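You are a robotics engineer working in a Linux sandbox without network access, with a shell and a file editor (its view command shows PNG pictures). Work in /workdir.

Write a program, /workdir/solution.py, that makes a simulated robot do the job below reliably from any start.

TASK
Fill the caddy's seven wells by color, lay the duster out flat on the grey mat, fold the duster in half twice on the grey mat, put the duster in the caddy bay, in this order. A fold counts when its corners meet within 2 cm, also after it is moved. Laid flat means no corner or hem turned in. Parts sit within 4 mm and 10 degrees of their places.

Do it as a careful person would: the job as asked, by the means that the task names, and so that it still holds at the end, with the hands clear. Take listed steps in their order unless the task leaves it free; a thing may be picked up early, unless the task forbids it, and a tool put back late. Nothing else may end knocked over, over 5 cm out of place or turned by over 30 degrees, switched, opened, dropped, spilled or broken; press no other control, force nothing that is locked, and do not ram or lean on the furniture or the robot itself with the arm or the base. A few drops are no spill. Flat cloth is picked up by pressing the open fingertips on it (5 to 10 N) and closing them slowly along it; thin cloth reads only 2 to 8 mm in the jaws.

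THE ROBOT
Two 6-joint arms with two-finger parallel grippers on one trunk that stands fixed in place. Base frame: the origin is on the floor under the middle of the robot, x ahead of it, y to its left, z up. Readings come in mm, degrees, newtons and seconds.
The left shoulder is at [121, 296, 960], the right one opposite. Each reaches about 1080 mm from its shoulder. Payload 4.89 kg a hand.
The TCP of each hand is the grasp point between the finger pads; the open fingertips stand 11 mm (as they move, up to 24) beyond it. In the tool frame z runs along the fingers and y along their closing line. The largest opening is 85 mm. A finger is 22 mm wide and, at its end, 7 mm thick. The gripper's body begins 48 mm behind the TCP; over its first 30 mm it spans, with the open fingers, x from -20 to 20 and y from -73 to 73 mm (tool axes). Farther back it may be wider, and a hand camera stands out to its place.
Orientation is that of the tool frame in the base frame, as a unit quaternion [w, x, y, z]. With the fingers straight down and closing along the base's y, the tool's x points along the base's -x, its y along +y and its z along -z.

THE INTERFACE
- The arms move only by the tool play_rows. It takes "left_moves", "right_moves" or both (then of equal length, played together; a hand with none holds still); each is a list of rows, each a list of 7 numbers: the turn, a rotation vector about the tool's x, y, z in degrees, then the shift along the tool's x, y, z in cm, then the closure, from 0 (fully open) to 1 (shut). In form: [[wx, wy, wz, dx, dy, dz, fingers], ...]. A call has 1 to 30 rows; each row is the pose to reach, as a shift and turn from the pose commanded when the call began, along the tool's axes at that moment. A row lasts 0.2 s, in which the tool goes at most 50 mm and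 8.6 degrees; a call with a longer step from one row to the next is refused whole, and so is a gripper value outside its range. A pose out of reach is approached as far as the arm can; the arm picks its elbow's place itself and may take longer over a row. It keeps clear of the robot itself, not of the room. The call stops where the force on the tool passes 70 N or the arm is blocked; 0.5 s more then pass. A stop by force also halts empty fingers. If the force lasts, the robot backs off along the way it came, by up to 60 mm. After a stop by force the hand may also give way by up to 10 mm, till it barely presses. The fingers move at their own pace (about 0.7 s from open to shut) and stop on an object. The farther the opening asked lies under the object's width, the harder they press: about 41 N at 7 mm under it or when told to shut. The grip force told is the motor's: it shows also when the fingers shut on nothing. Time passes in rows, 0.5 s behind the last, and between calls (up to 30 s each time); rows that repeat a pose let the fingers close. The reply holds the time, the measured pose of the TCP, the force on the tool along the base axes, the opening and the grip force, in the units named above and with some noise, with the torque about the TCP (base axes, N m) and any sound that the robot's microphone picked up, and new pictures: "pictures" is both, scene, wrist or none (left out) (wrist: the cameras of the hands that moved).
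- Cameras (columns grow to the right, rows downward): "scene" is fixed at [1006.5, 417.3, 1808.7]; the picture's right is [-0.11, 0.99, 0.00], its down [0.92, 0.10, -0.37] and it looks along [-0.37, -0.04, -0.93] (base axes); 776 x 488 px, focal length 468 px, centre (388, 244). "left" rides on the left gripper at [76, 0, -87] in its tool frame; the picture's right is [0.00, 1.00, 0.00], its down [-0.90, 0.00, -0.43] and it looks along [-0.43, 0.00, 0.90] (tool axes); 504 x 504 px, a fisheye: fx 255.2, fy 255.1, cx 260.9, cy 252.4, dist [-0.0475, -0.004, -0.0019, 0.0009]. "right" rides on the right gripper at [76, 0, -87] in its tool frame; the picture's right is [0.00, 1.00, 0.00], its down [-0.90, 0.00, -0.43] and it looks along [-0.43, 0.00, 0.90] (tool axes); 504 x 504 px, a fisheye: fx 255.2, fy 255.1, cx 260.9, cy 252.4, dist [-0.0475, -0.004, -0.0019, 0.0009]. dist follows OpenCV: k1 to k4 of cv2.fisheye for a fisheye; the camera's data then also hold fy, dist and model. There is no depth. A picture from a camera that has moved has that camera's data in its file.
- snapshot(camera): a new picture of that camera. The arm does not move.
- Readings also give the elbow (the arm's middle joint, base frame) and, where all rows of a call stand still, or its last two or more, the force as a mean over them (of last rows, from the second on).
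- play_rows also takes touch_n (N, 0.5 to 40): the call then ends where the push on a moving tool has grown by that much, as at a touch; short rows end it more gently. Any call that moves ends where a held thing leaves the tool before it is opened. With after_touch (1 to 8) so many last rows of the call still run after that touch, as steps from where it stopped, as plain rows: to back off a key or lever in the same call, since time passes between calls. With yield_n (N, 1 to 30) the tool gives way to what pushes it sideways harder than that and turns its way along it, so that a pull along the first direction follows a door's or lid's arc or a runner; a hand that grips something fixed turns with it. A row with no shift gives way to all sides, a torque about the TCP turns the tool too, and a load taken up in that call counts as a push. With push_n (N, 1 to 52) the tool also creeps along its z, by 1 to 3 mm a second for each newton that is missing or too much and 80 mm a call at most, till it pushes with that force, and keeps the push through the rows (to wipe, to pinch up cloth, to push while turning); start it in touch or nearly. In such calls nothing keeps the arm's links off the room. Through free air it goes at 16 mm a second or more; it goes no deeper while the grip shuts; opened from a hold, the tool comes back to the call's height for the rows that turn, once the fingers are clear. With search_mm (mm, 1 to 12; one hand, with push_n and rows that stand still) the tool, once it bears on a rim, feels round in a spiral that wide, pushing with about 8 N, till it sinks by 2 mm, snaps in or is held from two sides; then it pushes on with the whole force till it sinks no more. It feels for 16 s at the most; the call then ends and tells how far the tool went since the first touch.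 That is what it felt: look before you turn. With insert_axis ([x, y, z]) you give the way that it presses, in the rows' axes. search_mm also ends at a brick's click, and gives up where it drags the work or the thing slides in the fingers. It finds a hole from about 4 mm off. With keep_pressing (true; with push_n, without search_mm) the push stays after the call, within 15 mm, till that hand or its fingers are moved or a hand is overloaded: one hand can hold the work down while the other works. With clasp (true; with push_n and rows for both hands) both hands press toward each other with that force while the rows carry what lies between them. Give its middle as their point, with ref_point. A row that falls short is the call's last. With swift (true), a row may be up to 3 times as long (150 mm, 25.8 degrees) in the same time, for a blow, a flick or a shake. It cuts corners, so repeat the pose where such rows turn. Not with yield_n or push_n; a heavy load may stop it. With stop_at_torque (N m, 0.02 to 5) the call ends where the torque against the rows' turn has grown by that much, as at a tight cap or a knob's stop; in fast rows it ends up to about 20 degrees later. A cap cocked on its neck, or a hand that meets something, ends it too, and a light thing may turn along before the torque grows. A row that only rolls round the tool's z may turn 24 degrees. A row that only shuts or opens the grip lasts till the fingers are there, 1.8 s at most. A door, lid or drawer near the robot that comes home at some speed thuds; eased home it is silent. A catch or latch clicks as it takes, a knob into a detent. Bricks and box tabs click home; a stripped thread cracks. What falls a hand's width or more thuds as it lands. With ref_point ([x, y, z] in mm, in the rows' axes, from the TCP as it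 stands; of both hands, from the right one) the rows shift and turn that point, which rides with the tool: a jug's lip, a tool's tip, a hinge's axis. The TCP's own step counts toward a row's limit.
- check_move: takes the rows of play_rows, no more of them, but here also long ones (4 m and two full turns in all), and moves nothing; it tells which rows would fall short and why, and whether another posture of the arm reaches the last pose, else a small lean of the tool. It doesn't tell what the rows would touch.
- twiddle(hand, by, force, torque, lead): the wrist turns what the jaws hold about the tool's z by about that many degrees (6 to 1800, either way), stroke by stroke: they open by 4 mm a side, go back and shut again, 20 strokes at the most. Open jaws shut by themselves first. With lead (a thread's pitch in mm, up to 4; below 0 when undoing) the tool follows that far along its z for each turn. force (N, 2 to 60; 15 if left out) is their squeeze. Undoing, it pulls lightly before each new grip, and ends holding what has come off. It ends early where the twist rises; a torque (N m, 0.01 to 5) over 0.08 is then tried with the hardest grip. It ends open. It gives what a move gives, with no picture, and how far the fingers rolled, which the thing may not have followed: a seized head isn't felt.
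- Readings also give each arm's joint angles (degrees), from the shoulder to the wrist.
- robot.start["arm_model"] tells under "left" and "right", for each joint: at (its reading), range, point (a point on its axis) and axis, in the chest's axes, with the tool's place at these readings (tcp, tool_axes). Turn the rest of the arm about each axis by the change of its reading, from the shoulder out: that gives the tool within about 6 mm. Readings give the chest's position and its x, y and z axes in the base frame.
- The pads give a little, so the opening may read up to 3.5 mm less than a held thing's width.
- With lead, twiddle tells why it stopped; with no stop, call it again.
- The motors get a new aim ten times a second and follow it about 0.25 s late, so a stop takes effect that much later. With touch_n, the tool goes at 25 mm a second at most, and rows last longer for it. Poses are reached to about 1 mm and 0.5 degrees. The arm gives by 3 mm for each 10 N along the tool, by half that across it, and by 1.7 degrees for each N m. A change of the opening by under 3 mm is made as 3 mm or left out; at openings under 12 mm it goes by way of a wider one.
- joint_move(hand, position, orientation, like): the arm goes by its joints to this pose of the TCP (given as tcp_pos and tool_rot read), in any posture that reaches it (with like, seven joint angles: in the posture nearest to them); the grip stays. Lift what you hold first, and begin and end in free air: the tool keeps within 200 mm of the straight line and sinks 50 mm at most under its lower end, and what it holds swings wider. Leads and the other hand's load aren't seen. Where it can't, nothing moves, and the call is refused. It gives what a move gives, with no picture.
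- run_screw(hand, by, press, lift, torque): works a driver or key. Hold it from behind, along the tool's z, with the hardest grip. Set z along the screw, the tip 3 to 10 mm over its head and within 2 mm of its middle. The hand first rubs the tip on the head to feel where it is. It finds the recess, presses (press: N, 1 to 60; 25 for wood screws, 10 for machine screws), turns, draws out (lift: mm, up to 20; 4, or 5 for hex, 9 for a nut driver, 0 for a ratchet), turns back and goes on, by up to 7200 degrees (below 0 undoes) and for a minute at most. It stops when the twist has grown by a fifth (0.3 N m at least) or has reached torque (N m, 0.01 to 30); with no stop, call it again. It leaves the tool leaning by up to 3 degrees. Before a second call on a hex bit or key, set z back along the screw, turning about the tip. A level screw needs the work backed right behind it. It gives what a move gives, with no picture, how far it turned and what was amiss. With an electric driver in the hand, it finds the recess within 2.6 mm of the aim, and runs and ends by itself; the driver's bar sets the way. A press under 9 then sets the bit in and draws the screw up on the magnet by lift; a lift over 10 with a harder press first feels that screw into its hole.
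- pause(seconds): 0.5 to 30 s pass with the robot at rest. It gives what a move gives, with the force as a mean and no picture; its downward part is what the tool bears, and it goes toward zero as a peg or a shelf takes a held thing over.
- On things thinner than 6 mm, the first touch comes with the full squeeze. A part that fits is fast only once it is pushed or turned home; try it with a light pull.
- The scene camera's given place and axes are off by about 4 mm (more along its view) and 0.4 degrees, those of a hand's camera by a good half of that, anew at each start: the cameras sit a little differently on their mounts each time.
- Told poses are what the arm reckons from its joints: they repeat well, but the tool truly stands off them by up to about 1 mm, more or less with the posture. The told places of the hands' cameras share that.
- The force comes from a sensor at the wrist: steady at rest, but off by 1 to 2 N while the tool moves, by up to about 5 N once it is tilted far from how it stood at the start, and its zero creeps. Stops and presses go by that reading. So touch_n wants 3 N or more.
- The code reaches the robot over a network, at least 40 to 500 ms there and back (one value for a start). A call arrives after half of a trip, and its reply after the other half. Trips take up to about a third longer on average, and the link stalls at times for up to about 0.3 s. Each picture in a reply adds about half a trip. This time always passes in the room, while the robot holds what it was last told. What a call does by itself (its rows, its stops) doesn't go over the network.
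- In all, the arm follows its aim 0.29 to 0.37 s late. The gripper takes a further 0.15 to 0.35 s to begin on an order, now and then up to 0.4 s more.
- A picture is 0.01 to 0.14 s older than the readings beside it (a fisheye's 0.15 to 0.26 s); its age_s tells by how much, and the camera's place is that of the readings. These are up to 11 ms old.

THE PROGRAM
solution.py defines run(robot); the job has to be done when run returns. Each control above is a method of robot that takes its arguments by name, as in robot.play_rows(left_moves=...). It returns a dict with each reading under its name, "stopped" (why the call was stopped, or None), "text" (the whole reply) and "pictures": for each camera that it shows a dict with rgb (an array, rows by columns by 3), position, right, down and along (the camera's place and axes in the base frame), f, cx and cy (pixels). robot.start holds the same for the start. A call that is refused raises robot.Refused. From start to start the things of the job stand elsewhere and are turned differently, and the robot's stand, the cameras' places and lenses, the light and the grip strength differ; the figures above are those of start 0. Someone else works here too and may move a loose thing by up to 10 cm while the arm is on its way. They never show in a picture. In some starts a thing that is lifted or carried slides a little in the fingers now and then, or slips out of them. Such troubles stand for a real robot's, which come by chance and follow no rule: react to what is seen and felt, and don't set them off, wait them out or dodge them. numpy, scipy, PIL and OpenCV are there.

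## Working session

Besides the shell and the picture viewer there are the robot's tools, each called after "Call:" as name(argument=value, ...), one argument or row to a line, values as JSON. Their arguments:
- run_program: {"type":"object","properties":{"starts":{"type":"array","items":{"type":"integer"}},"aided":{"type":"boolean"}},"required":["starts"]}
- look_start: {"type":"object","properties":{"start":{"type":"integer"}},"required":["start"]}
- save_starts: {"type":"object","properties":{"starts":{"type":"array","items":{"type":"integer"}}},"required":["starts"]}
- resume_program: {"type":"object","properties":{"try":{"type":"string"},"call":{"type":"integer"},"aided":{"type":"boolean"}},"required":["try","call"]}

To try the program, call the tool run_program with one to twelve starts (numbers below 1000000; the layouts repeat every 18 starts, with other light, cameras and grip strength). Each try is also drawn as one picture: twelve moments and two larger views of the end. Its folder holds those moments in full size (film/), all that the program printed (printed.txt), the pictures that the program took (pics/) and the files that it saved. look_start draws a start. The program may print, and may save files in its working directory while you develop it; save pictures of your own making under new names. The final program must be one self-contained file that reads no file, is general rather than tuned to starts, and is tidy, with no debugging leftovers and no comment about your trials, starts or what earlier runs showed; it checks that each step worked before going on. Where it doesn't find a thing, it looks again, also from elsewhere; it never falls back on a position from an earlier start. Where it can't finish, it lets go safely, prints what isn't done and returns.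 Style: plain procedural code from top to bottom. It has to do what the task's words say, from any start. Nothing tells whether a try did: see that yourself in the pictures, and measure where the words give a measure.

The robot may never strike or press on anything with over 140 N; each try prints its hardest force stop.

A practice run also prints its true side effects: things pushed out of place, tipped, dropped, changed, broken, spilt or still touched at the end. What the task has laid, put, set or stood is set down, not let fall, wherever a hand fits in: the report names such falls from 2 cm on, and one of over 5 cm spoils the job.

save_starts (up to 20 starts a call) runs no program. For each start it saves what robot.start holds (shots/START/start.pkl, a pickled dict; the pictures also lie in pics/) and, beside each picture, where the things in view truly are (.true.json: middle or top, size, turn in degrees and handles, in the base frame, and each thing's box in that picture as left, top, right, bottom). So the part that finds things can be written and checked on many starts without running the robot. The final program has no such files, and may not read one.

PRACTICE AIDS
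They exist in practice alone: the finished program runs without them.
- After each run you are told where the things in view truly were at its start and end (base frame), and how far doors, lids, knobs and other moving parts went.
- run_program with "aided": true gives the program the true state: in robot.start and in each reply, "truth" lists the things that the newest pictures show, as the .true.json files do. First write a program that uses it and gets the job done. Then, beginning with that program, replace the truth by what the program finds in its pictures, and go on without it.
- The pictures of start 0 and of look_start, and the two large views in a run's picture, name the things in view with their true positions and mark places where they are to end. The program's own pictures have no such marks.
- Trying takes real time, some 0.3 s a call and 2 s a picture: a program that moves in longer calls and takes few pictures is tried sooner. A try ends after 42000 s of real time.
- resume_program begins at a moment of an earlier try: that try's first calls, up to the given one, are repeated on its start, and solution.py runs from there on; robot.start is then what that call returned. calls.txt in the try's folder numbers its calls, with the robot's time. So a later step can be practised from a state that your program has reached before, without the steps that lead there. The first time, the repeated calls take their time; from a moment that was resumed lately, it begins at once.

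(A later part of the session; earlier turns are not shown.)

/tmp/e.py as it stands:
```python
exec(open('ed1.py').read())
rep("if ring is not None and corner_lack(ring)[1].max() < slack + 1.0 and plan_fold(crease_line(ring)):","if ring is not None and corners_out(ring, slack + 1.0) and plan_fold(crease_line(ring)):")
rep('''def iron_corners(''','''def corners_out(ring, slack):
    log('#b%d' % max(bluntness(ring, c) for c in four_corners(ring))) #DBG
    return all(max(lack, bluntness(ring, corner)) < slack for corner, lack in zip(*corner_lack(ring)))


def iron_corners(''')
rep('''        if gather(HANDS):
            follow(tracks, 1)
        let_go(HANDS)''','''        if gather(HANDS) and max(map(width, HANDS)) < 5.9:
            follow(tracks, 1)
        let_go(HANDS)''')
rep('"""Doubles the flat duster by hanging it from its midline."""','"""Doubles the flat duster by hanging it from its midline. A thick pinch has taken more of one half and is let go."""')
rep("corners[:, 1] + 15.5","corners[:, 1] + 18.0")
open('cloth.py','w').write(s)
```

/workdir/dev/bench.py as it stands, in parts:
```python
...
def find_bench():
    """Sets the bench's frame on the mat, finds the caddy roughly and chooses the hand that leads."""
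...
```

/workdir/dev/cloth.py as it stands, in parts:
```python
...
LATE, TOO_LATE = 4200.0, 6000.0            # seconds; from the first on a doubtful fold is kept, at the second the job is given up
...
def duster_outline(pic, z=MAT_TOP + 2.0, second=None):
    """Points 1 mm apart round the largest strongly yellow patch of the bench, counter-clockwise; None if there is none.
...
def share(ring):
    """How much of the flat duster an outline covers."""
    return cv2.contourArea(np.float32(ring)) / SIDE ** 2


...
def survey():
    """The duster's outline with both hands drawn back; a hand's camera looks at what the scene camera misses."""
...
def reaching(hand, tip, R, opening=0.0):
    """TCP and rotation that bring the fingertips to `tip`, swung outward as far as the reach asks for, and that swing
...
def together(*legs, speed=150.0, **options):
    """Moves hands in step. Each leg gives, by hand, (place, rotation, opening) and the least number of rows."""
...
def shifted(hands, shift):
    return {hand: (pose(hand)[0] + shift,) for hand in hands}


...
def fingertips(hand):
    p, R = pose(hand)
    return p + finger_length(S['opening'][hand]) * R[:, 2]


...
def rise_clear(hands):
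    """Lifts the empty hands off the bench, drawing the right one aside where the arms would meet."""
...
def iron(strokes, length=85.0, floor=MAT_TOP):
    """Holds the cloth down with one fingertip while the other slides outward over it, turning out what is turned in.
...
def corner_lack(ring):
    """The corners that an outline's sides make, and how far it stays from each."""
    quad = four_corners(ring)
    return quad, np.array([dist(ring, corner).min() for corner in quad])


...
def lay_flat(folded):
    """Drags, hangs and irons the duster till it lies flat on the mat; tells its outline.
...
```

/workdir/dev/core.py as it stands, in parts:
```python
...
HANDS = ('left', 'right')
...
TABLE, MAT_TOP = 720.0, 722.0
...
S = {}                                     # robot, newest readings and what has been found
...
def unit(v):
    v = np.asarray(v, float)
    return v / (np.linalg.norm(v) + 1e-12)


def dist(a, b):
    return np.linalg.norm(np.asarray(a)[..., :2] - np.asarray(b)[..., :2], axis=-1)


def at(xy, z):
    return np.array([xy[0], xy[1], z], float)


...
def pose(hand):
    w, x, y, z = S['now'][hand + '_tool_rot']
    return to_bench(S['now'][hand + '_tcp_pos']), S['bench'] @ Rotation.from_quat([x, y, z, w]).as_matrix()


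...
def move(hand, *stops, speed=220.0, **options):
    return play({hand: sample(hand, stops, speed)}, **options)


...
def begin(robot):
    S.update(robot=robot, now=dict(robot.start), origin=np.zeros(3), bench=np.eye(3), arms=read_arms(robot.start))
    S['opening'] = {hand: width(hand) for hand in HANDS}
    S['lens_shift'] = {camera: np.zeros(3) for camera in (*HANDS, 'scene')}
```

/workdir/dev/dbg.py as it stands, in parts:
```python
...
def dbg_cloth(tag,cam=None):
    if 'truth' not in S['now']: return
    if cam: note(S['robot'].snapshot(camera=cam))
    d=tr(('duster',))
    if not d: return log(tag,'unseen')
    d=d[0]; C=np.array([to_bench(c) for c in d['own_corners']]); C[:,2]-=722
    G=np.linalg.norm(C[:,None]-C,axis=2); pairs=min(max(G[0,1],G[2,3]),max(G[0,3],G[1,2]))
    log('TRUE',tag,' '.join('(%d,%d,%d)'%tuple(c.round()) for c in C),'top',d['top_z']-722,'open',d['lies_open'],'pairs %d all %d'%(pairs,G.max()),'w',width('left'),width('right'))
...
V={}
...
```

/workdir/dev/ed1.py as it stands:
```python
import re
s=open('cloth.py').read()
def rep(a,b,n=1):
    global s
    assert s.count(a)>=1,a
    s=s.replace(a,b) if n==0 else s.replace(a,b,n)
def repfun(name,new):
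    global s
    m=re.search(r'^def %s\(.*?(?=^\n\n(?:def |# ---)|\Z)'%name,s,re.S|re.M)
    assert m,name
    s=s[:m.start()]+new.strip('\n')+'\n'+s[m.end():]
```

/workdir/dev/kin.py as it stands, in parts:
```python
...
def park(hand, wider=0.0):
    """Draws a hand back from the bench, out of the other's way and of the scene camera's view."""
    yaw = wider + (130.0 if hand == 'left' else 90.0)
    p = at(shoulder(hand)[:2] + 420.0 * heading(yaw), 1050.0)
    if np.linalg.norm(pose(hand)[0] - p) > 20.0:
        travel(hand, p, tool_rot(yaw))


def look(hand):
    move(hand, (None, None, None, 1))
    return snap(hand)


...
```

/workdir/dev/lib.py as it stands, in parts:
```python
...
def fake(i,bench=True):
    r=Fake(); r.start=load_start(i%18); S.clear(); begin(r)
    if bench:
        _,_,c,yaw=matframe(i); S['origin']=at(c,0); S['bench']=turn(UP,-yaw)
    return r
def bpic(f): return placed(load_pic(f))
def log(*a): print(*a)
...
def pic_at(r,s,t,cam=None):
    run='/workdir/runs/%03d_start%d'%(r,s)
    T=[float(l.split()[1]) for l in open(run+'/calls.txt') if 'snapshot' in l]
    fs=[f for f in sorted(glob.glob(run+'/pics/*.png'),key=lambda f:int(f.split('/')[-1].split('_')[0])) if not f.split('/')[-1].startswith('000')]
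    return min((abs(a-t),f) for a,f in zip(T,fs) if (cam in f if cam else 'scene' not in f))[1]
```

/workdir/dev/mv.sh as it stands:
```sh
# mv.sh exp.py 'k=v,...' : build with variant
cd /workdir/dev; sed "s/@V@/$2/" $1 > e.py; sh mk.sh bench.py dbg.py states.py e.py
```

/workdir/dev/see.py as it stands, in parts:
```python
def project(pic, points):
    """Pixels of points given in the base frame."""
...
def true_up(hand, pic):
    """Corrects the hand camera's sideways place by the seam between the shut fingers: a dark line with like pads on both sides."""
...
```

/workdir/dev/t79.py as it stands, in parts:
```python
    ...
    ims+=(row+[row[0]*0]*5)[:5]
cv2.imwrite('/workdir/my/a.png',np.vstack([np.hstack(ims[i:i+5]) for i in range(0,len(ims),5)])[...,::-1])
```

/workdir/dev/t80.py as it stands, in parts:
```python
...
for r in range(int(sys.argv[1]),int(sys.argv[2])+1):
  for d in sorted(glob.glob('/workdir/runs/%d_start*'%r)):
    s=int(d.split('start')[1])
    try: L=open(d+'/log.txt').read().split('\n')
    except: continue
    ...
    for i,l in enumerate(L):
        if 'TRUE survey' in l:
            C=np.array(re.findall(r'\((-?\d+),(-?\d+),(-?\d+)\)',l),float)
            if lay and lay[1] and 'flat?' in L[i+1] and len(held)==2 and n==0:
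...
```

```bash
cd /workdir/dev; cat > x1.py <<'E'

def dc(tag):
    for h in HANDS: dbg_cloth(tag+' %s tip %s'%(h,V['ends'][h].round()),h)
def lay_hem_down(tracks, ahead):
    ends, S['ironed'] = {hand: fingertips(hand)[:2] for hand in HANDS}, ahead
    V['ends']=ends; V['v']=(V['v']+1)%3; log('# V',V['v'],ahead)
    together(({hand: (pose(hand)[0] + at(18.0 * ahead, -5.0), None, 40.0) for hand in HANDS}, 5),
             (shifted(HANDS, at(28.0 * ahead, -5.0)), 3), (shifted(HANDS, at(28.0 * ahead, 35.0)), 2))
    middle = np.mean(list(ends.values()), 0)
    for back, inward in V['strokes'][V['v']]:
        spots = {hand: end + inward * unit(middle - end) for hand, end in ends.items()}
        iron({hand: (spot - back * ahead, ahead, reaching(hand, at(spot + 20.0 * ahead, MAT_TOP), tracks[hand][-1][1])[1]) for hand, spot in spots.items()})
        dc('iron')
    rise_clear(HANDS)
    for hand in HANDS:
        park(hand, 35.0 * (S['oblique'] and hand == 'left'))
_lf=lies_flat
def lies_flat(r,s): _lf(r,s); return False
def iron_corners(r,s): return False
def run(robot):
    begin(robot)
    V.update(@V@); V['v']=int(robot.start['pictures']['scene']['position'][0] * 10) % 3; globals().update(TOO_LATE=300)
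    try:
        find_bench()
        for h in HANDS: park(h); move(h,(None,None,0.0,5)); true_up(h,look(h))
        lay_flat(False)
    except Trouble: lies_flat(survey(),10.)
E
sh mv.sh x1.py 'strokes=[[(55,25),(25,25)],[(55,45),(25,10)],[(55,45),(25,45),(20,0)]]'
cat > t81.py <<'E'
import sys
from lib import *
r=int(sys.argv[1]); rows=[]; tab={}
for d in sorted(glob.glob('/workdir/runs/%d_start*'%r)):
    s=int(d.split('start')[1]); L=open(d+'/log.txt').read().split('\n'); fake(s); v=None; prev=None
    sh=lambda C,k:298-(dist(C[k],C[k-1])+dist(C[k],C[(k+1)%4]))/2
    for i,l in enumerate(L):
        if '# V' in l: v=l.split()[3]; row={h:[] for h in HANDS}; K={}
        m=re.search(r'TRUE iron (\w+) tip \[([^\]]*)\]',l)
        C=np.array(re.findall(r'\((-?\d+),(-?\d+),(-?\d+)\)',l),float)
        if m and 'unseen' not in l:
            h=m[1]; k=K.setdefault(h,dist(C,np.array(m[2].split(),float)).argmin())
            pic=bpic(pic_at(r,s,int(l.split()[0]),h)); u,w=project(pic,at(C[k,:2]+15*unit(C.mean(0)-C[k])[:2],725)).clip(0,500).astype(int)
            im=cv2.resize(cv2.copyMakeBorder(pic['rgb'],50,50,50,50,0)[w:w+100,u:u+100],(125,125),interpolation=cv2.INTER_CUBIC); row[h].append(im)
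        if 'TRUE survey' in l:
            if v and len(K)==2:
                ring=duster_outline(bpic(pic_at(r,s,int(l.split()[0]),'scene'))); q,lack=corner_lack(ring)
                for h,k in K.items():
                    la=lack[dist(q,C[k]).argmin()]
                    tab.setdefault((v,k%2),[]).append('%d%s:%d/%d/%d%s'%(s,h[0],sh(C,k),la,C[k,2],'*'*int(share(ring)<0.94)))
                    im=np.hstack((row[h]+[row[h][0]*0])[:3]); cv2.putText(im,'%d%s v%s k%d %s %d'%(s,h[0],v,k,l.split()[0],la),(2,12),0,0.45,(255,0,255),1)
                    if la>7.5: rows.append((v,im))
            v=None
for k in sorted(tab): print(k,' '.join(tab[k]))
rows=[x[1] for x in sorted(rows,key=lambda x:x[0])]; rows+=[rows[0]*0]*(-len(rows)%4)
cv2.imwrite('/workdir/my/a.png',np.vstack([np.hstack(rows[i:i+4]) for i in range(0,len(rows),4)])[...,::-1])
E
```

```text
(no output)
```

Call:
run_program(
  starts=[234,239,245,229,221,220,238,235,237,240,241,243],
  aided=true,
)

```text
start 234: the program ran to its end; ended at 371 s after 143 calls; force stops 0; side effects: none; picture: runs/162_start234/film.png
truly, at the start (base frame, mm): paint pot middle [902.0, 544.0, 746.0], turned -174.0 degrees; paint pot middle [1018.0, 430.0, 746.0], turned 88.0 degrees; paint pot middle [834.0, 450.0, 746.0], turned -53.0 degrees; wax stick middle [976.0, 555.0, 745.0], turned -111.0 degrees; wax stick middle [899.0, 426.0, 745.0], turned 79.0 degrees; wax stick middle [957.0, 597.0, 745.0], turned 116.0 degrees; wax stick middle [907.0, 341.0, 745.0], turned 9.0 degrees; duster middle [750.0, 270.0, 736.0], its own corners [[678.0, 295.0, 721.0], [650.0, 208.0, 721.0], [849.0, 327.0, 722.0], [785.0, 398.0, 722.0]], 35% lying open; grey mat top [582.0, 547.0, 722.0],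 turned -45.0 degrees; caddy bay top [862.0, 108.0, 726.0], turned -45.0 degrees; work shorts middle [310.0, 776.0, 746.0], its own corners (two of the hem, then the upper outer ends) [[384.0, 811.0, 721.0], [265.0, 680.0, 721.0], [314.0, 787.0, 741.0], [342.0, 773.0, 748.0]], the middle of its top edge [389.0, 798.0, 744.0], 21% lying open
truly, at the end (base frame, mm): paint pot middle [902.0, 544.0, 746.0], turned -174.0 degrees; paint pot middle [1018.0, 430.0, 746.0], turned 88.0 degrees; paint pot middle [834.0, 450.0, 746.0], turned -53.0 degrees; wax stick middle [976.0, 555.0, 745.0], turned -111.0 degrees; wax stick middle [899.0, 426.0, 745.0], turned 79.0 degrees; wax stick middle [957.0, 597.0, 745.0], turned 116.0 degrees; wax stick middle [907.0, 341.0, 745.0], turned 9.0 degrees; duster middle [575.0, 510.0, 723.0], its own corners [[370.0, 471.0, 723.0], [535.0, 716.0, 728.0], [779.0, 550.0, 723.0], [615.0, 306.0, 723.0]], 100% lying open; grey mat top [582.0, 547.0, 722.0], turned -45.0 degrees; caddy bay top [862.0, 108.0, 726.0], turned -45.0 degrees; folded work shorts middle [71.0, 1007.0, 744.0], turned -44.0 degrees; folded work shorts middle [63.0, 1006.0, 728.0], turned -46.0 degrees; work shorts middle [310.0, 776.0, 746.0], its own corners (two of the hem, then the upper outer ends) [[384.0, 811.0, 721.0], [265.0, 680.0, 721.0], [314.0, 787.0, 741.0], [342.0, 773.0, 748.0]], the middle of its top edge [389.0, 798.0, 744.0], 21% lying open

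start 239: the program ran to its end; ended at 332 s after 142 calls; force stops 0; side effects: none; picture: runs/162_start239/film.png
truly, at the start (base frame, mm): paint pot middle [936.0, 420.0, 746.0], turned 73.0 degrees; paint pot middle [863.0, 345.0, 746.0], turned -86.0 degrees; paint pot middle [847.0, 467.0, 746.0], turned -79.0 degrees; wax stick middle [1041.0, 483.0, 745.0], turned 9.0 degrees; wax stick middle [928.0, 497.0, 745.0], turned 20.0 degrees; wax stick middle [898.0, 585.0, 745.0], turned -138.0 degrees; wax stick middle [793.0, 375.0, 745.0], turned -44.0 degrees; duster middle [707.0, 240.0, 736.0], its own corners [[630.0, 251.0, 721.0], [630.0, 160.0, 721.0], [795.0, 314.0, 721.0], [693.0, 366.0, 722.0]], 36% lying open; grey mat top [582.0, 547.0, 722.0], turned -45.0 degrees; caddy bay top [862.0, 108.0, 726.0], turned -45.0 degrees; work shorts middle [310.0, 776.0, 746.0], its own corners (two of the hem, then the upper outer ends) [[384.0, 811.0, 721.0], [265.0, 680.0, 721.0], [314.0, 787.0, 741.0], [342.0, 773.0, 748.0]], the middle of its top edge [389.0, 798.0, 744.0], 21% lying open
truly, at the end (base frame, mm): paint pot middle [936.0, 420.0, 746.0], turned 73.0 degrees; paint pot middle [863.0, 345.0, 746.0], turned -86.0 degrees; paint pot middle [847.0, 467.0, 746.0], turned -79.0 degrees; wax stick middle [1041.0, 483.0, 745.0], turned 9.0 degrees; wax stick middle [928.0, 497.0, 745.0], turned 20.0 degrees; wax stick middle [898.0, 585.0, 745.0], turned -138.0 degrees; wax stick middle [793.0, 375.0, 745.0], turned -44.0 degrees; duster middle [555.0, 518.0, 723.0], its own corners [[590.0, 314.0, 726.0], [348.0, 487.0, 727.0], [513.0, 721.0, 726.0], [762.0, 558.0, 723.0]], 99% lying open; grey mat top [582.0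, 547.0, 722.0], turned -45.0 degrees; caddy bay top [862.0, 108.0, 726.0], turned -45.0 degrees; folded work shorts middle [71.0, 1007.0, 744.0], turned -44.0 degrees; folded work shorts middle [63.0, 1006.0, 728.0], turned -46.0 degrees; work shorts middle [310.0, 776.0, 746.0], its own corners (two of the hem, then the upper outer ends) [[384.0, 811.0, 721.0], [265.0, 680.0, 721.0], [314.0, 787.0, 741.0], [342.0, 773.0, 748.0]], the middle of its top edge [389.0, 798.0, 744.0], 21% lying open

start 245: the program ran to its end; ended at 369 s after 162 calls; force stops 0; side effects: none; picture: runs/162_start245/film.png
truly, at the start (base frame, mm): paint pot middle [878.0, 428.0, 746.0], turned -40.0 degrees; paint pot middle [924.0, 493.0, 746.0], turned 109.0 degrees; paint pot middle [976.0, 416.0, 746.0], turned 28.0 degrees; wax stick middle [830.0, 451.0, 745.0], turned 123.0 degrees; wax stick middle [1029.0, 340.0, 745.0], turned 178.0 degrees; wax stick middle [796.0, 419.0, 745.0], turned 172.0 degrees; wax stick middle [864.0, 327.0, 745.0], turned -44.0 degrees; duster middle [693.0, 249.0, 733.0], its own corners [[626.0, 272.0, 721.0], [609.0, 181.0, 721.0], [793.0, 318.0, 722.0], [709.0, 378.0, 722.0]], 37% lying open; grey mat top [582.0, 547.0, 722.0], turned -45.0 degrees; caddy bay top [862.0, 108.0, 726.0], turned -45.0 degrees; work shorts middle [310.0, 776.0, 746.0], its own corners (two of the hem, then the upper outer ends) [[384.0, 811.0, 721.0], [265.0, 680.0, 721.0], [314.0, 787.0, 741.0], [342.0, 773.0, 748.0]], the middle of its top edge [389.0, 798.0, 744.0], 21% lying open
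truly, at the end (base frame, mm): paint pot middle [878.0, 428.0, 746.0], turned -40.0 degrees; paint pot middle [924.0, 493.0, 746.0], turned 109.0 degrees; paint pot middle [976.0, 416.0, 746.0], turned 28.0 degrees; wax stick middle [830.0, 451.0, 745.0], turned 123.0 degrees; wax stick middle [1029.0, 340.0, 745.0], turned 178.0 degrees; wax stick middle [796.0, 419.0, 745.0], turned 172.0 degrees; wax stick middle [864.0, 327.0, 745.0], turned -44.0 degrees; duster middle [560.0, 529.0, 723.0], its own corners [[354.0, 500.0, 729.0], [595.0, 327.0, 723.0], [764.0, 563.0, 723.0], [522.0, 736.0, 725.0]], 98% lying open; grey mat top [582.0, 547.0, 722.0], turned -45.0 degrees; caddy bay top [862.0, 108.0, 726.0], turned -45.0 degrees; folded work shorts middle [71.0, 1007.0, 744.0], turned -44.0 degrees; folded work shorts middle [63.0, 1006.0, 728.0], turned -46.0 degrees; work shorts middle [310.0, 776.0, 746.0], its own corners (two of the hem, then the upper outer ends) [[384.0, 811.0, 721.0], [265.0, 680.0, 721.0], [314.0, 787.0, 741.0], [342.0, 773.0, 748.0]], the middle of its top edge [389.0, 798.0, 744.0], 21% lying open

start 229: the program ran to its end; ended at 382 s after 187 calls; force stops 0; side effects: none; picture: runs/162_start229/film.png
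truly, at the start (base frame, mm): paint pot middle [918.0, 485.0, 746.0], turned 63.0 degrees; paint pot middle [1021.0, 385.0, 746.0], turned 161.0 degrees; paint pot middle [913.0, 379.0, 746.0], turned 136.0 degrees; wax stick middle [815.0, 363.0, 745.0], turned -50.0 degrees; wax stick middle [863.0, 449.0, 745.0], turned 92.0 degrees; wax stick middle [769.0, 385.0, 745.0], turned -51.0 degrees; wax stick middle [809.0, 424.0, 745.0], turned -178.0 degrees; duster middle [693.0, 235.0, 735.0], its own corners [[622.0, 258.0, 721.0], [614.0, 168.0, 720.0], [805.0, 282.0, 722.0], [725.0, 358.0, 722.0]], 35% lying open; grey mat top [582.0, 547.0, 722.0], turned -45.0 degrees; caddy bay top [862.0, 108.0, 726.0], turned -45.0 degrees
truly, at the end (base frame, mm): paint pot middle [918.0, 485.0, 746.0], turned 63.0 degrees; paint pot middle [1021.0, 385.0, 746.0], turned 161.0 degrees; paint pot middle [913.0, 379.0, 746.0], turned 136.0 degrees; wax stick middle [815.0, 363.0, 745.0], turned -50.0 degrees; wax stick middle [863.0, 449.0, 745.0], turned 92.0 degrees; wax stick middle [769.0, 385.0, 745.0], turned -51.0 degrees; wax stick middle [809.0, 424.0, 745.0], turned -178.0 degrees; duster middle [540.0, 524.0, 723.0], its own corners [[337.0, 512.0, 723.0], [557.0, 317.0, 723.0], [748.0, 545.0, 723.0], [516.0, 730.0, 728.0]], 99% lying open; grey mat top [582.0, 547.0, 722.0], turned -45.0 degrees; caddy bay top [862.0, 108.0, 726.0], turned -45.0 degrees; folded work shorts middle [71.0, 1007.0, 744.0], turned -44.0 degrees; folded work shorts middle [63.0, 1006.0, 728.0], turned -46.0 degrees; work shorts middle [310.0, 776.0, 746.0], its own corners (two of the hem, then the upper outer ends) [[384.0, 811.0, 721.0], [265.0, 680.0, 721.0], [314.0, 787.0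, 741.0], [342.0, 773.0, 748.0]], the middle of its top edge [389.0, 798.0, 744.0], 21% lying open

start 221: the program ran to its end; ended at 313 s after 142 calls; force stops 0; side effects: none; picture: runs/162_start221/film.png
truly, at the start (base frame, mm): paint pot middle [936.0, 420.0, 746.0], turned 73.0 degrees; paint pot middle [863.0, 345.0, 746.0], turned -86.0 degrees; paint pot middle [847.0, 467.0, 746.0], turned -79.0 degrees; wax stick middle [1041.0, 483.0, 745.0], turned 9.0 degrees; wax stick middle [928.0, 497.0, 745.0], turned 20.0 degrees; wax stick middle [898.0, 585.0, 745.0], turned -138.0 degrees; wax stick middle [793.0, 375.0, 745.0], turned -44.0 degrees; duster middle [707.0, 240.0, 736.0], its own corners [[630.0, 251.0, 721.0], [630.0, 160.0, 721.0], [795.0, 314.0, 721.0], [693.0, 366.0, 722.0]], 36% lying open; grey mat top [582.0, 547.0, 722.0], turned -45.0 degrees; caddy bay top [862.0, 108.0, 726.0], turned -45.0 degrees; work shorts middle [310.0, 776.0, 746.0], its own corners (two of the hem, then the upper outer ends) [[384.0, 811.0, 721.0], [265.0, 680.0, 721.0], [314.0, 787.0, 741.0], [342.0, 773.0, 748.0]], the middle of its top edge [389.0, 798.0, 744.0], 21% lying open
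truly, at the end (base frame, mm): paint pot middle [936.0, 420.0, 746.0], turned 73.0 degrees; paint pot middle [863.0, 345.0, 746.0], turned -86.0 degrees; paint pot middle [847.0, 467.0, 746.0], turned -79.0 degrees; wax stick middle [1041.0, 483.0, 745.0], turned 9.0 degrees; wax stick middle [928.0, 497.0, 745.0], turned 20.0 degrees; wax stick middle [898.0, 585.0, 745.0], turned -138.0 degrees; wax stick middle [793.0, 375.0, 745.0], turned -44.0 degrees; duster middle [555.0, 505.0, 723.0], its own corners [[583.0, 300.0, 728.0], [347.0, 476.0, 726.0], [525.0, 710.0, 733.0], [761.0, 535.0, 723.0]], 100% lying open; grey mat top [582.0, 547.0, 722.0], turned -45.0 degrees; caddy bay top [862.0, 108.0, 726.0], turned -45.0 degrees; folded work shorts middle [71.0, 1007.0, 744.0], turned -44.0 degrees; folded work shorts middle [63.0, 1006.0, 728.0], turned -46.0 degrees; work shorts middle [310.0, 776.0, 746.0], its own corners (two of the hem, then the upper outer ends) [[384.0, 811.0, 721.0], [265.0, 680.0, 721.0], [314.0, 787.0, 741.0], [342.0, 773.0, 748.0]], the middle of its top edge [389.0, 798.0, 744.0], 21% lying open

start 220: the program ran to its end; ended at 394 s after 181 calls; force stops 0; side effects: none; picture: runs/162_start220/film.png
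truly, at the start (base frame, mm): paint pot middle [943.0, 476.0, 746.0], turned 171.0 degrees; paint pot middle [767.0, 414.0, 746.0], turned -110.0 degrees; paint pot middle [876.0, 512.0, 746.0], turned -42.0 degrees; wax stick middle [897.0, 418.0, 745.0], turned -79.0 degrees; wax stick middle [1024.0, 444.0, 745.0], turned -57.0 degrees; wax stick middle [818.0, 451.0, 745.0], turned 143.0 degrees; wax stick middle [993.0, 343.0, 745.0], turned 149.0 degrees; duster middle [702.0, 254.0, 734.0], its own corners [[618.0, 275.0, 721.0], [609.0, 188.0, 721.0], [796.0, 315.0, 721.0], [699.0, 380.0, 728.0]], 37% lying open; grey mat top [582.0, 547.0, 722.0], turned -45.0 degrees; caddy bay top [862.0, 108.0, 726.0], turned -45.0 degrees
truly, at the end (base frame, mm): paint pot middle [943.0, 476.0, 746.0], turned 171.0 degrees; paint pot middle [767.0, 414.0, 746.0], turned -110.0 degrees; paint pot middle [876.0, 512.0, 746.0], turned -42.0 degrees; wax stick middle [897.0, 418.0, 745.0], turned -79.0 degrees; wax stick middle [1024.0, 444.0, 745.0], turned -57.0 degrees; wax stick middle [818.0, 451.0, 745.0], turned 143.0 degrees; wax stick middle [993.0, 343.0, 745.0], turned 149.0 degrees; duster middle [561.0, 517.0, 723.0], its own corners [[357.0, 483.0, 726.0], [595.0, 316.0, 722.0], [764.0, 560.0, 723.0], [513.0, 717.0, 723.0]], 99% lying open; grey mat top [582.0, 547.0, 722.0], turned -45.0 degrees; caddy bay top [862.0, 108.0, 726.0], turned -45.0 degrees; folded work shorts middle [71.0, 1007.0, 744.0], turned -44.0 degrees; folded work shorts middle [63.0, 1006.0, 728.0], turned -46.0 degrees; work shorts middle [310.0, 776.0, 746.0], its own corners (two of the hem, then the upper outer ends) [[384.0, 811.0, 721.0], [265.0, 680.0, 721.0], [314.0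, 787.0, 741.0], [342.0, 773.0, 748.0]], the middle of its top edge [389.0, 798.0, 744.0], 21% lying open

start 238: the program ran to its end; ended at 386 s after 187 calls; force stops 0; side effects: none; picture: runs/162_start238/film.png
truly, at the start (base frame, mm): paint pot middle [943.0, 476.0, 746.0], turned 171.0 degrees; paint pot middle [767.0, 414.0, 746.0], turned -110.0 degrees; paint pot middle [876.0, 512.0, 746.0], turned -42.0 degrees; wax stick middle [897.0, 418.0, 745.0], turned -79.0 degrees; wax stick middle [1024.0, 444.0, 745.0], turned -57.0 degrees; wax stick middle [818.0, 451.0, 745.0], turned 143.0 degrees; wax stick middle [993.0, 343.0, 745.0], turned 149.0 degrees; duster middle [702.0, 254.0, 734.0], its own corners [[618.0, 275.0, 721.0], [609.0, 188.0, 721.0], [796.0, 315.0, 721.0], [699.0, 380.0, 728.0]], 37% lying open; grey mat top [582.0, 547.0, 722.0], turned -45.0 degrees; caddy bay top [862.0, 108.0, 726.0], turned -45.0 degrees; work shorts middle [310.0, 776.0, 746.0], its own corners (two of the hem, then the upper outer ends) [[384.0, 811.0, 721.0], [265.0, 680.0, 721.0], [314.0, 787.0, 741.0], [342.0, 773.0, 748.0]], the middle of its top edge [389.0, 798.0, 744.0], 21% lying open
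truly, at the end (base frame, mm): paint pot middle [943.0, 476.0, 746.0], turned 171.0 degrees; paint pot middle [767.0, 414.0, 746.0], turned -110.0 degrees; paint pot middle [876.0, 512.0, 746.0], turned -42.0 degrees; wax stick middle [897.0, 418.0, 745.0], turned -79.0 degrees; wax stick middle [1024.0, 444.0, 745.0], turned -57.0 degrees; wax stick middle [818.0, 451.0, 745.0], turned 143.0 degrees; wax stick middle [993.0, 343.0, 745.0], turned 149.0 degrees; duster middle [552.0, 533.0, 723.0], its own corners [[362.0, 479.0, 723.0], [616.0, 334.0, 723.0], [747.0, 602.0, 723.0], [483.0, 725.0, 723.0]], 96% lying open; grey mat top [582.0, 547.0, 722.0], turned -45.0 degrees; caddy bay top [862.0, 108.0, 726.0], turned -45.0 degrees; folded work shorts middle [71.0, 1007.0, 744.0], turned -44.0 degrees; folded work shorts middle [63.0, 1006.0, 728.0], turned -46.0 degrees; work shorts middle [310.0, 776.0, 746.0], its own corners (two of the hem, then the upper outer ends) [[384.0, 811.0, 721.0], [265.0, 680.0, 721.0], [314.0, 787.0, 741.0], [342.0, 773.0, 748.0]], the middle of its top edge [389.0, 798.0, 744.0], 21% lying open

start 235: the program ran to its end; ended at 345 s after 169 calls; force stops 0; side effects: none; picture: runs/162_start235/film.png
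truly, at the start (base frame, mm): paint pot middle [1038.0, -258.0, 746.0], turned 143.0 degrees; paint pot middle [924.0, -332.0, 746.0], turned -59.0 degrees; paint pot middle [851.0, -309.0, 746.0], turned 107.0 degrees; wax stick middle [900.0, -214.0, 745.0], turned -147.0 degrees; wax stick middle [949.0, -224.0, 745.0], turned -159.0 degrees; wax stick middle [1002.0, -322.0, 745.0], turned 23.0 degrees; wax stick middle [954.0, -394.0, 745.0], turned -109.0 degrees; duster middle [661.0, -273.0, 737.0], its own corners [[633.0, -238.0, 721.0], [553.0, -273.0, 721.0], [793.0, -291.0, 721.0], [759.0, -189.0, 722.0]], 32% lying open; grey mat top [798.0, 25.0, 722.0], turned -90.0 degrees; caddy bay top [686.0, -483.0, 726.0], turned -90.0 degrees; touch-up caddy middle [748.0, -483.0, 738.0], turned -90.0 degrees
truly, at the end (base frame, mm): paint pot middle [1038.0, -258.0, 746.0], turned 143.0 degrees; paint pot middle [924.0, -332.0, 746.0], turned -59.0 degrees; paint pot middle [851.0, -309.0, 746.0], turned 107.0 degrees; wax stick middle [900.0, -214.0, 745.0], turned -147.0 degrees; wax stick middle [949.0, -224.0, 745.0], turned -159.0 degrees; wax stick middle [1002.0, -322.0, 745.0], turned 23.0 degrees; wax stick middle [954.0, -394.0, 745.0], turned -109.0 degrees; duster middle [758.0, 17.0, 723.0], its own corners [[912.0, 153.0, 724.0], [907.0, -122.0, 723.0], [613.0, -126.0, 731.0], [618.0, 164.0, 731.0]], 96% lying open; grey mat top [798.0, 25.0, 722.0], turned -90.0 degrees; caddy bay top [686.0, -483.0, 726.0], turned -90.0 degrees; touch-up caddy middle [748.0, -483.0, 738.0], turned -90.0 degrees

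start 237: the program ran to its end; ended at 374 s after 171 calls; force stops 0; side effects: none; picture: runs/162_start237/film.png
truly, at the start (base frame, mm): paint pot middle [931.0, -249.0, 746.0], turned -151.0 degrees; paint pot middle [926.0, -325.0, 746.0], turned 73.0 degrees; paint pot middle [1018.0, -252.0, 746.0], turned 13.0 degrees; wax stick middle [869.0, -263.0, 745.0], turned -116.0 degrees; wax stick middle [827.0, -264.0, 745.0], turned -18.0 degrees; wax stick middle [1026.0, -364.0, 745.0], turned 45.0 degrees; wax stick middle [830.0, -346.0, 745.0], turned -105.0 degrees; duster middle [654.0, -272.0, 735.0], its own corners [[638.0, -208.0, 721.0], [557.0, -256.0, 721.0], [773.0, -309.0, 721.0], [727.0, -180.0, 722.0]], 32% lying open; grey mat top [798.0, 25.0, 722.0], turned -90.0 degrees; caddy bay top [686.0, -483.0, 726.0], turned -90.0 degrees; work shorts middle [768.0, 380.0, 746.0], its own corners (two of the hem, then the upper outer ends) [[845.0, 352.0, 721.0], [668.0, 344.0, 721.0], [779.0, 384.0, 741.0], [789.0, 355.0, 748.0]], the middle of its top edge [840.0, 339.0, 744.0], 21% lying open
truly, at the end (base frame, mm): paint pot middle [931.0, -249.0, 746.0], turned -151.0 degrees; paint pot middle [926.0, -325.0, 746.0], turned 73.0 degrees; paint pot middle [1018.0, -252.0, 746.0], turned 13.0 degrees; wax stick middle [869.0, -263.0, 745.0], turned -116.0 degrees; wax stick middle [827.0, -264.0, 745.0], turned -18.0 degrees; wax stick middle [1026.0, -364.0, 745.0], turned 45.0 degrees; wax stick middle [830.0, -346.0, 745.0], turned -105.0 degrees; duster middle [779.0, 22.0, 723.0], its own corners [[644.0, -135.0, 723.0], [933.0, -111.0, 723.0], [921.0, 166.0, 727.0], [625.0, 162.0, 723.0]], 97% lying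 open; grey mat top [798.0, 25.0, 722.0], turned -90.0 degrees; caddy bay top [686.0, -483.0, 726.0], turned -90.0 degrees; touch-up caddy middle [748.0, -483.0, 738.0], turned -90.0 degrees

start 240: the program ran to its end; ended at 360 s after 171 calls; force stops 0; side effects: none; picture: runs/162_start240/film.png
truly, at the start (base frame, mm): paint pot middle [918.0, -287.0, 746.0], turned 0.0 degrees; paint pot middle [859.0, -245.0, 746.0], turned -91.0 degrees; paint pot middle [976.0, -399.0, 746.0], turned 124.0 degrees; wax stick middle [851.0, -353.0, 745.0], turned -121.0 degrees; wax stick middle [915.0, -385.0, 745.0], turned 36.0 degrees; wax stick middle [990.0, -343.0, 745.0], turned 77.0 degrees; wax stick middle [832.0, -303.0, 745.0], turned -73.0 degrees; duster middle [671.0, -317.0, 735.0], its own corners [[634.0, -251.0, 721.0], [564.0, -301.0, 721.0], [776.0, -351.0, 721.0], [789.0, -227.0, 722.0]], 37% lying open; grey mat top [798.0, -25.0, 722.0], turned -90.0 degrees; caddy bay top [686.0, -533.0, 726.0], turned -90.0 degrees; touch-up caddy middle [748.0, -533.0, 738.0], turned -90.0 degrees; work shorts middle [768.0, 330.0, 746.0], its own corners (two of the hem, then the upper outer ends) [[845.0, 302.0, 721.0], [668.0, 294.0, 721.0], [779.0, 334.0, 741.0], [789.0, 305.0, 748.0]], the middle of its top edge [840.0, 289.0, 744.0], 21% lying open
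truly, at the end (base frame, mm): paint pot middle [918.0, -287.0, 746.0], turned 0.0 degrees; paint pot middle [859.0, -245.0, 746.0], turned -91.0 degrees; paint pot middle [976.0, -399.0, 746.0], turned 124.0 degrees; wax stick middle [851.0, -353.0, 745.0], turned -121.0 degrees; wax stick middle [915.0, -385.0, 745.0], turned 36.0 degrees; wax stick middle [990.0, -343.0, 745.0], turned 77.0 degrees; wax stick middle [832.0, -303.0, 745.0], turned -73.0 degrees; duster middle [773.0, -24.0, 723.0], its own corners [[632.0, -179.0, 723.0], [916.0, -159.0, 744.0], [918.0, 120.0, 726.0], [621.0, 119.0, 723.0]], 98% lying open; grey mat top [798.0, -25.0, 722.0], turned -90.0 degrees; caddy bay top [686.0, -533.0, 726.0], turned -90.0 degrees; touch-up caddy middle [748.0, -533.0, 738.0], turned -90.0 degrees

start 241: the program ran to its end; ended at 304 s after 137 calls; force stops 0; side effects: none; picture: runs/162_start241/film.png
truly, at the start (base frame, mm): paint pot middle [1065.0, -389.0, 746.0], turned -119.0 degrees; paint pot middle [873.0, -339.0, 746.0], turned -111.0 degrees; paint pot middle [923.0, -250.0, 746.0], turned -110.0 degrees; wax stick middle [970.0, -359.0, 745.0], turned -23.0 degrees; wax stick middle [861.0, -268.0, 745.0], turned -41.0 degrees; wax stick middle [998.0, -273.0, 745.0], turned -60.0 degrees; wax stick middle [943.0, -404.0, 745.0], turned -59.0 degrees; duster middle [674.0, -317.0, 735.0], its own corners [[637.0, -254.0, 721.0], [563.0, -313.0, 721.0], [805.0, -355.0, 721.0], [771.0, -225.0, 726.0]], 34% lying open; grey mat top [798.0, -25.0, 722.0], turned -90.0 degrees; caddy bay top [686.0, -533.0, 726.0], turned -90.0 degrees; work shorts middle [768.0, 330.0, 746.0], its own corners (two of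 the hem, then the upper outer ends) [[845.0, 302.0, 721.0], [668.0, 294.0, 721.0], [779.0, 334.0, 741.0], [789.0, 305.0, 748.0]], the middle of its top edge [840.0, 289.0, 744.0], 21% lying open
truly, at the end (base frame, mm): paint pot middle [1065.0, -389.0, 746.0], turned -119.0 degrees; paint pot middle [873.0, -339.0, 746.0], turned -111.0 degrees; paint pot middle [923.0, -250.0, 746.0], turned -110.0 degrees; wax stick middle [970.0, -359.0, 745.0], turned -23.0 degrees; wax stick middle [861.0, -268.0, 745.0], turned -41.0 degrees; wax stick middle [998.0, -273.0, 745.0], turned -60.0 degrees; wax stick middle [943.0, -404.0, 745.0], turned -59.0 degrees; duster middle [774.0, -8.0, 724.0], its own corners [[921.0, 132.0, 725.0], [922.0, -144.0, 727.0], [630.0, -157.0, 734.0], [634.0, 139.0, 723.0]], 96% lying open; grey mat top [798.0, -25.0, 722.0], turned -90.0 degrees; caddy bay top [686.0, -533.0, 726.0], turned -90.0 degrees

start 243: the program ran to its end; ended at 327 s after 152 calls; force stops 0; side effects: none; picture: runs/162_start243/film.png
truly, at the start (base frame, mm): paint pot middle [837.0, -380.0, 746.0], turned 84.0 degrees; paint pot middle [1025.0, -562.0, 746.0], turned 155.0 degrees; paint pot middle [904.0, -407.0, 746.0], turned 91.0 degrees; wax stick middle [984.0, -450.0, 745.0], turned -4.0 degrees; wax stick middle [886.0, -360.0, 745.0], turned -100.0 degrees; wax stick middle [1026.0, -389.0, 745.0], turned -118.0 degrees; wax stick middle [878.0, -458.0, 745.0], turned -95.0 degrees; duster middle [693.0, -421.0, 735.0], its own corners [[646.0, -349.0, 721.0], [598.0, -427.0, 720.0], [822.0, -448.0, 721.0], [801.0, -345.0, 722.0]], 34% lying open; grey mat top [798.0, -125.0, 722.0], turned -90.0 degrees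; caddy bay top [686.0, -633.0, 726.0], turned -90.0 degrees; work shorts middle [768.0, 230.0, 746.0], its own corners (two of the hem, then the upper outer ends) [[845.0, 202.0, 721.0], [668.0, 194.0, 721.0], [779.0, 234.0, 741.0], [789.0, 205.0, 748.0]], the middle of its top edge [840.0, 189.0, 744.0], 21% lying open
truly, at the end (base frame, mm): paint pot middle [838.0, -381.0, 746.0], turned 84.0 degrees; paint pot middle [1025.0, -562.0, 746.0], turned 155.0 degrees; paint pot middle [904.0, -407.0, 746.0], turned 91.0 degrees; wax stick middle [984.0, -450.0, 745.0], turned -4.0 degrees; wax stick middle [886.0, -360.0, 745.0], turned -100.0 degrees; wax stick middle [1026.0, -389.0, 745.0], turned -118.0 degrees; wax stick middle [878.0, -458.0, 745.0], turned -95.0 degrees; duster middle [765.0, -119.0, 723.0], its own corners [[897.0, -272.0, 729.0], [606.0, -248.0, 730.0], [624.0, 33.0, 726.0], [916.0, 19.0, 723.0]], 98% lying open; grey mat top [798.0, -125.0, 722.0], turned -90.0 degrees; caddy bay top [686.0, -633.0, 726.0], turned -90.0 degrees
```

```bash
cd /workdir/dev; python3 t81.py 162
```

```text
('0', 0) 220r:12/0/7 221r:11/0/1 229r:11/6/1 234r:2/2/1 235r:15/3/12* 237l:7/1/5 238r:13/12/1* 239r:8/2/1 240l:5/4/1 240l:9/4/4 241l:10/0/10 243l:11/3/4 245l:11/7/4
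('0', 1) 220l:12/5/1 221l:11/4/6 229l:12/1/12 234l:2/3/6 235l:18/10/16* 237r:9/8/16 238l:24/1/1* 239l:7/1/8 240r:5/2/1 240r:16/10/22 241r:9/6/5 243r:11/3/8 245r:13/4/1
('1', 0) 220l:7/4/3 221l:4/1/11 229l:5/1/4 234r:4/1/2 235l:3/2/1 237l:5/0/6 237l:11/4/5 238l:6/0/5 239l:5/0/4 240l:8/2/1 241l:19/6/1 243r:26/19/18* 245r:5/0/7
('1', 1) 220r:7/1/8 221r:3/0/4 229r:11/3/16 234l:4/4/1 235r:2/1/5 237r:6/4/8 237r:14/2/1 238r:3/2/5 239r:6/4/5 240r:8/3/5 241r:16/4/1 243l:92/3/7* 245l:4/3/3
('2', 0) 220r:11/2/4 221l:6/1/10 229l:8/1/5 229r:9/2/1 234l:8/5/4 235l:13/1/2 237l:14/5/1 238l:2/0/4 238r:14/9/1* 239l:6/2/3 240r:2/3/1 241l:16/3/3 243l:9/4/1 245r:6/3/1
('2', 1) 220l:9/6/1 221r:4/5/2 229r:10/4/6 229l:8/1/6 234r:8/2/1 235r:13/2/1 237r:14/4/1 238r:3/1/1 238l:15/0/1* 239r:6/1/6 240l:2/5/1 241r:13/4/5 243r:7/4/1 245l:4/6/1
```

View /workdir/my/a.png

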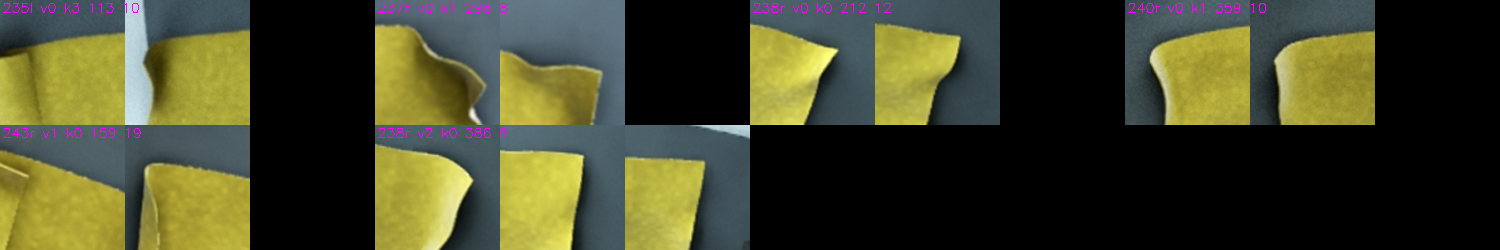

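```bash
cd /workdir/dev; python3 - <<'E'
exec(open('ed1.py').read())
repfun('lay_hem_down','''def lay_hem_down(tracks, ahead):
    """Lets the held hem go, tips it forward and irons it out: first well inside the corners, whose tips would else turn under."""
    ends, S['ironed'] = {hand: fingertips(hand)[:2] for hand in HANDS}, ahead
    together(({hand: (pose(hand)[0] + at(18.0 * ahead, -5.0), None, 40.0) for hand in HANDS}, 5),
             (shifted(HANDS, at(28.0 * ahead, -5.0)), 3), (shifted(HANDS, at(28.0 * ahead, 35.0)), 2))
    for back, inward in ((55.0, 45.0), (25.0, 10.0)):
        spots = {hand: end + inward * unit(sum(ends.values()) / 2 - end) for hand, end in ends.items()}
        iron({hand: (spot - back * ahead, ahead, reaching(hand, at(spot + 20.0 * ahead, MAT_TOP), tracks[hand][-1][1])[1]) for hand, spot in spots.items()})
    rise_clear(HANDS)
    for hand in HANDS:
        park(hand, 35.0 * (S['oblique'] and hand == 'left'))
''')
open('cloth.py','w').write(s)
E
grep -n "def hem_flaw" -B4 cloth.py; grep -v "parts \[" ../runs/160_start236/log.txt | cut -c1-230 | sed -n '/lying grip/,$p' | head -40; echo; grep -v "parts \[\|colour\|peck" ../runs/160_start243/log.txt | cut -c1-200 | sed -n '/LOST/,$p' | head -70; grep -B6 -A8 "left the tool" ../runs/160_start241/log.txt | cut -c1-260
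```

```text
501-    for hand in HANDS:
502-        park(hand, 35.0 * (S['oblique'] and hand == 'left'))
503-
504-
505:def hem_flaw(ring, a, b):
  62  lying grip [ 2.4  0.   0.   0.  19. ]
  88 SHORT  [" of reach, approached as far as the arm can: row 16 (row 16: the arm would meet the robot's body; short by 3.0 mm and 3.0 degrees)"]
  90  close [-85.38 -92.55] 8.3 0.38
  90  lying 1.0 [-72. -90.] 140.0
  90   colour 3 [ inf  inf  inf 0.07 0.8  0.47 1.12]
 114  plan 3 [ 0.5 48.   6.  35. ]
 120  close [-70.96 -88.  ] 9.5 1.0
 120   colour 3 [ inf  inf  inf 0.18 0.84 0.54 1.12]
 120   seen-true along,left [ 1.8 -0. ]
 122 SHORT  ["t of reach, approached as far as the arm can: row 1 (row 1: the arm would meet the robot's body; short by 30.0 mm and 0.0 degrees)"]
 124 LOST 3 [-75.52 -92.86 833.5 ] 35.3
 129 sight_caddy 0.91 [516.94  41.02] 0.0
 134 survey 60 [(3, '|', [-72, -89], -0.79, -0.32)]
 134  plan 3 [ 0.5 48.   6.  35. ]
 146  close [-70.84 -87.98] 9.4 1.0
 146   colour 3 [ inf  inf  inf 0.17 0.82 0.52 1.11]
 146   seen-true along,left [ 1.9 -0.1]
 148 SHORT  ["t of reach, approached as far as the arm can: row 1 (row 1: the arm would meet the robot's body; short by 27.0 mm and 0.0 degrees)"]
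 150 LOST 3 [-74.53 -92.59 834.1 ] 35.3
 155 sight_caddy 0.89 [516.94  41.02] 0.0
 160 survey 60 [(3, '|', [-72, -89], -0.81, -0.28)]
 160  plan 3 [ 0.5 48.   6.  35. ]
 172  close [-70.94 -87.99] 9.5 1.0
 172   colour 3 [ inf  inf  inf 0.17 0.82 0.51 1.11]
 172   seen-true along,left [ 1.8 -0. ]
 174 SHORT  ["t of reach, approached as far as the arm can: row 1 (row 1: the arm would meet the robot's body; short by 26.0 mm and 0.0 degrees)"]
 177 LOST 3 [-74.52 -92.02 833.8 ] 34.7
 182 sight_caddy 0.9 [516.94  41.02] 0.0
 187 survey 57 [(3, '|', [-72, -89], -0.79, -0.29), (4, '|', [235, 111], -0.26, -0.17)]
 187  plan 3 [ 0.5 48.   6.  35. ]
 198  close [-71.03 -88.02] 9.5 1.0
 198   colour 3 [ inf  inf  inf 0.17 0.82 0.52 1.11]
 198   seen-true along,left [1.7 0. ]
 200 SHORT  ["t of reach, approached as far as the arm can: row 1 (row 1: the arm would meet the robot's body; short by 26.0 mm and 0.0 degrees)"]
 203 LOST 3 [-75.3  -92.37 834.1 ] 34.7
 208 sight_caddy 0.9 [516.94  41.02] 0.0
 213 survey 55 [(3, '|', [-72, -89], -0.81, -0.26)]
 213  plan 3 [ 0.5 48.   6.  35. ]
 224  close [-70.88 -87.94] 9.5 1.0
 224   colour 3 [ inf  inf  inf 0.17 0.82 0.51 1.1 ]

 127 LOST 3 [324.68 174.17 835.3 ] 0.0
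 132 sight_caddy 0.67 [511.42  31.36] 0.0
 136 survey 97 [(1, '|', [435, 212], -0.73, -0.13), (3, '_', [366, 216], -0.53, -0.59), (5, '|', [267, 215], -0.85, -0.65)]
 136  plan 5 [ 0.3 42.  24.  35. ]
 148  close [267.35 220.4 ] 8.8 1.0
 148   seen-true along,left [0.1 0.1]
 160 LOST 5 [262.62 216.97 833.2 ] 0.0
 164 sight_caddy 0.68 [508.92  31.36] 0.0
 167 survey 96 [(1, '|', [436, 213], -0.69, -0.02), (3, '_', [366, 216], -0.54, -0.53), (5, '|', [337, 6], -0.65, -0.42)]
 167  plan 5 [ 0.4 42.  24.  35. ]
 178  close [340.97   5.6 ] 6.6 0.53
 178  lying 0.68 [348.12  -9.37] 122.5
 178  lying grip [ 2.4  0.   0.   0.  19. ]
 197 LOST 5 [348.26  -9.9  808.4 ] 32.8
 201 sight_caddy 0.67 [511.42  28.86] 0.0
 204 survey 192 [(3, '|', [253, -164], -0.57, -0.51), (5, '|', [303, -178], -0.56, -0.47)]
 204  plan 5 [ 0.9 48.  24.  35. ]
 225  close [ 306.04 -176.66] 6.4 0.58
 225  lying 0.82 [ 299.12 -192.37] 5.0
 225  lying grip [ 2.4  0.   0.   0.  19. ]
 241 LOST 5 [ 299.04 -192.37  809.8 ] 32.8
 245 sight_caddy 0.64 [508.92  31.36] 0.0
 249 survey 195 [(3, '|', [247, -44], -0.48, -0.42), (5, '|', [301, -178], -0.32, -0.31)]
 249  plan 5 [ 0.2 42.  24.  35. ]
 262  close [ 297.96 -188.63] 9.0 0.65
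 262  lying 0.72 [ 289.12 -168.37] 152.5
 262  lying 0.69 [ 315.12 -196.37] 75.0
 262  lying 0.68 [ 295.12 -194.37] 7.5
 262   seen-true along,left [-273.5  -21.8]
 270 LOST 5 [ 293.64 -192.98  834.  ] 35.5
 274 sight_caddy 0.68 [508.92  31.36] 0.0
 277 survey 205 [(3, '|', [284, -203], -0.65, -0.51), (5, '|', [324, -129], -0.34, -0.29)]
 277  plan 3 [ 0.3 42.  30.  35. ]
 290  close [ 280.27 -199.27] 9.2 0.53
 290  lying 0.8 [ 302.12 -204.37] 32.5
 290  lying grip [ 2.4  0.   0.   0.  19. ]
 302 LOST 3 [ 302.06 -204.47  808.5 ] 33.3
 305 sight_caddy 0.68 [508.92  31.36] 0.0
 309 survey 186 [(3, '|', [272, -171], -0.54, -0.53), (5, '|', [247, -41], -0.3, -0.25)]
 309  plan 3 [ 0.5 42.  30.  35. ]
 321  close [ 273.48 -169.07] 8.5 0.32
 321  lying 0.75 [ 277.12 -172.37] 147.5
 321  lying grip [ 2.4  0.   0.   0.  19. ]
 343 LOST 3 [ 276.71 -172.21  808.5 ] 33.6
 348 sight_caddy 0.64 [511.42  31.36] 0.0
 351 survey 176 [(3, '|', [320, -215], -0.67, -0.35), (5, '|', [324, -131], -0.33, -0.39)]
 351  plan 3 [ 0.5 36.  30.  35. ]
 373  close [ 320.61 -223.48] 7.5 0.42
 373  lying 0.8 [ 320.12 -205.37] 87.5
 373  lying grip [  2.4 180.    0.    0.   19. ]
 387 LOST 3 [ 320.46 -205.84  810.3 ] 33.3
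 394 sight_caddy 0.64 [508.92  31.36] 0.0
 397 survey 172 [(3, '|', [300, -216], -0.53, -0.45), (5, '|', [316, -137], -0.35, -0.26)]
 397  plan 3 [ 0.3 42.  30.  35. ]
 409  close [ 296.11 -225.52] 9.3 0.47
 409  lying 0.77 [ 304.12 -218.37] 52.5
 409  lying grip [ 2.4  0.   0.   0.  19. ]
 421 LOST 3 [ 303.88 -217.87  809.  ] 33.3
 424 sight_caddy 0.67 [508.92  31.36] 0.0
 428 survey 179 [(3, '|', [322, -215], -0.44, -0.24), (5, '|', [298, -210], -0.43, -0.21)]
 428  plan 3 [  6.8 348.   30.   35. ]
 442  close [ 308.6  -211.84] 6.5 0.58
 442  lying 0.79 [ 303.12 -211.37] 57.5
 442  lying grip [ 6.2 90.   0.   0.  50. ]
 463 LOST 3 [ 303.77 -211.47  803.2 ] 64.8
 467 sight_caddy 0.64 [511.42  28.86] 0.0
 471 survey 170 [(3, '|', [346, -192], -0.45, -0.45), (5, '|', [339, -216], -0.45, -0.41)]
 471  plan 5 [ 12.6  90.  102.   35. ]
 483  close [ 339.5  -221.58] 7.5 0.53
 483  lying 0.78 [ 361.12 -218.37] 70.0
  36  well [3.12 1.07] 9.69 0.89
  41  peck [0. 0.] 726.5 18.9
  45  plan 1 [ 0.2 48.  36.  35. ]
  48  close [324.38  83.58] 18.7 0.94
  48   colour 1 [0.48 0.06 0.71  inf  inf  inf  inf]
  48   seen-true along,left [3.  0.9]
  55 SHORT stopped in row 3 (right hand): the held thing left the tool; the comma []
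  55 LOST 1 [321.48  79.08 836.3 ] 27.6
  55   parts [(39, [373, 273, 746], 0), (39, [375, 75, 739], 89), (39, [234, 131, 746], 0), (19, [343, 178, 745], 0), (19, [491, 24, 751], 0), (19, [257, 206, 745], 0), (19, [388, 151, 745], 0)]
  58 sight_caddy 0.92 [516.92  46.93] 0.0
  63 survey 127 [(0, '|', [372, 272], -0.79, -0.38), (1, '|', [380, 72], -0.39, -0.35), (2, '|', [233, 132], -0.65, 0), (3, '|', [342, 176], -0.95, -0.64), (5, '|', [257, 204], -0.84, -0.55), (6, '|', [384, 151], -0.74, -0.28)]
  63  plan 1 [ 0.4 42.  36.  35. ]
  75  close [384.39  75.39] 16.7 0.47
  75  lying 0.82 [377.15  77.18] 165.0
  75   colour 1 [0.39 0.13 0.73  inf  inf  inf  inf]
```

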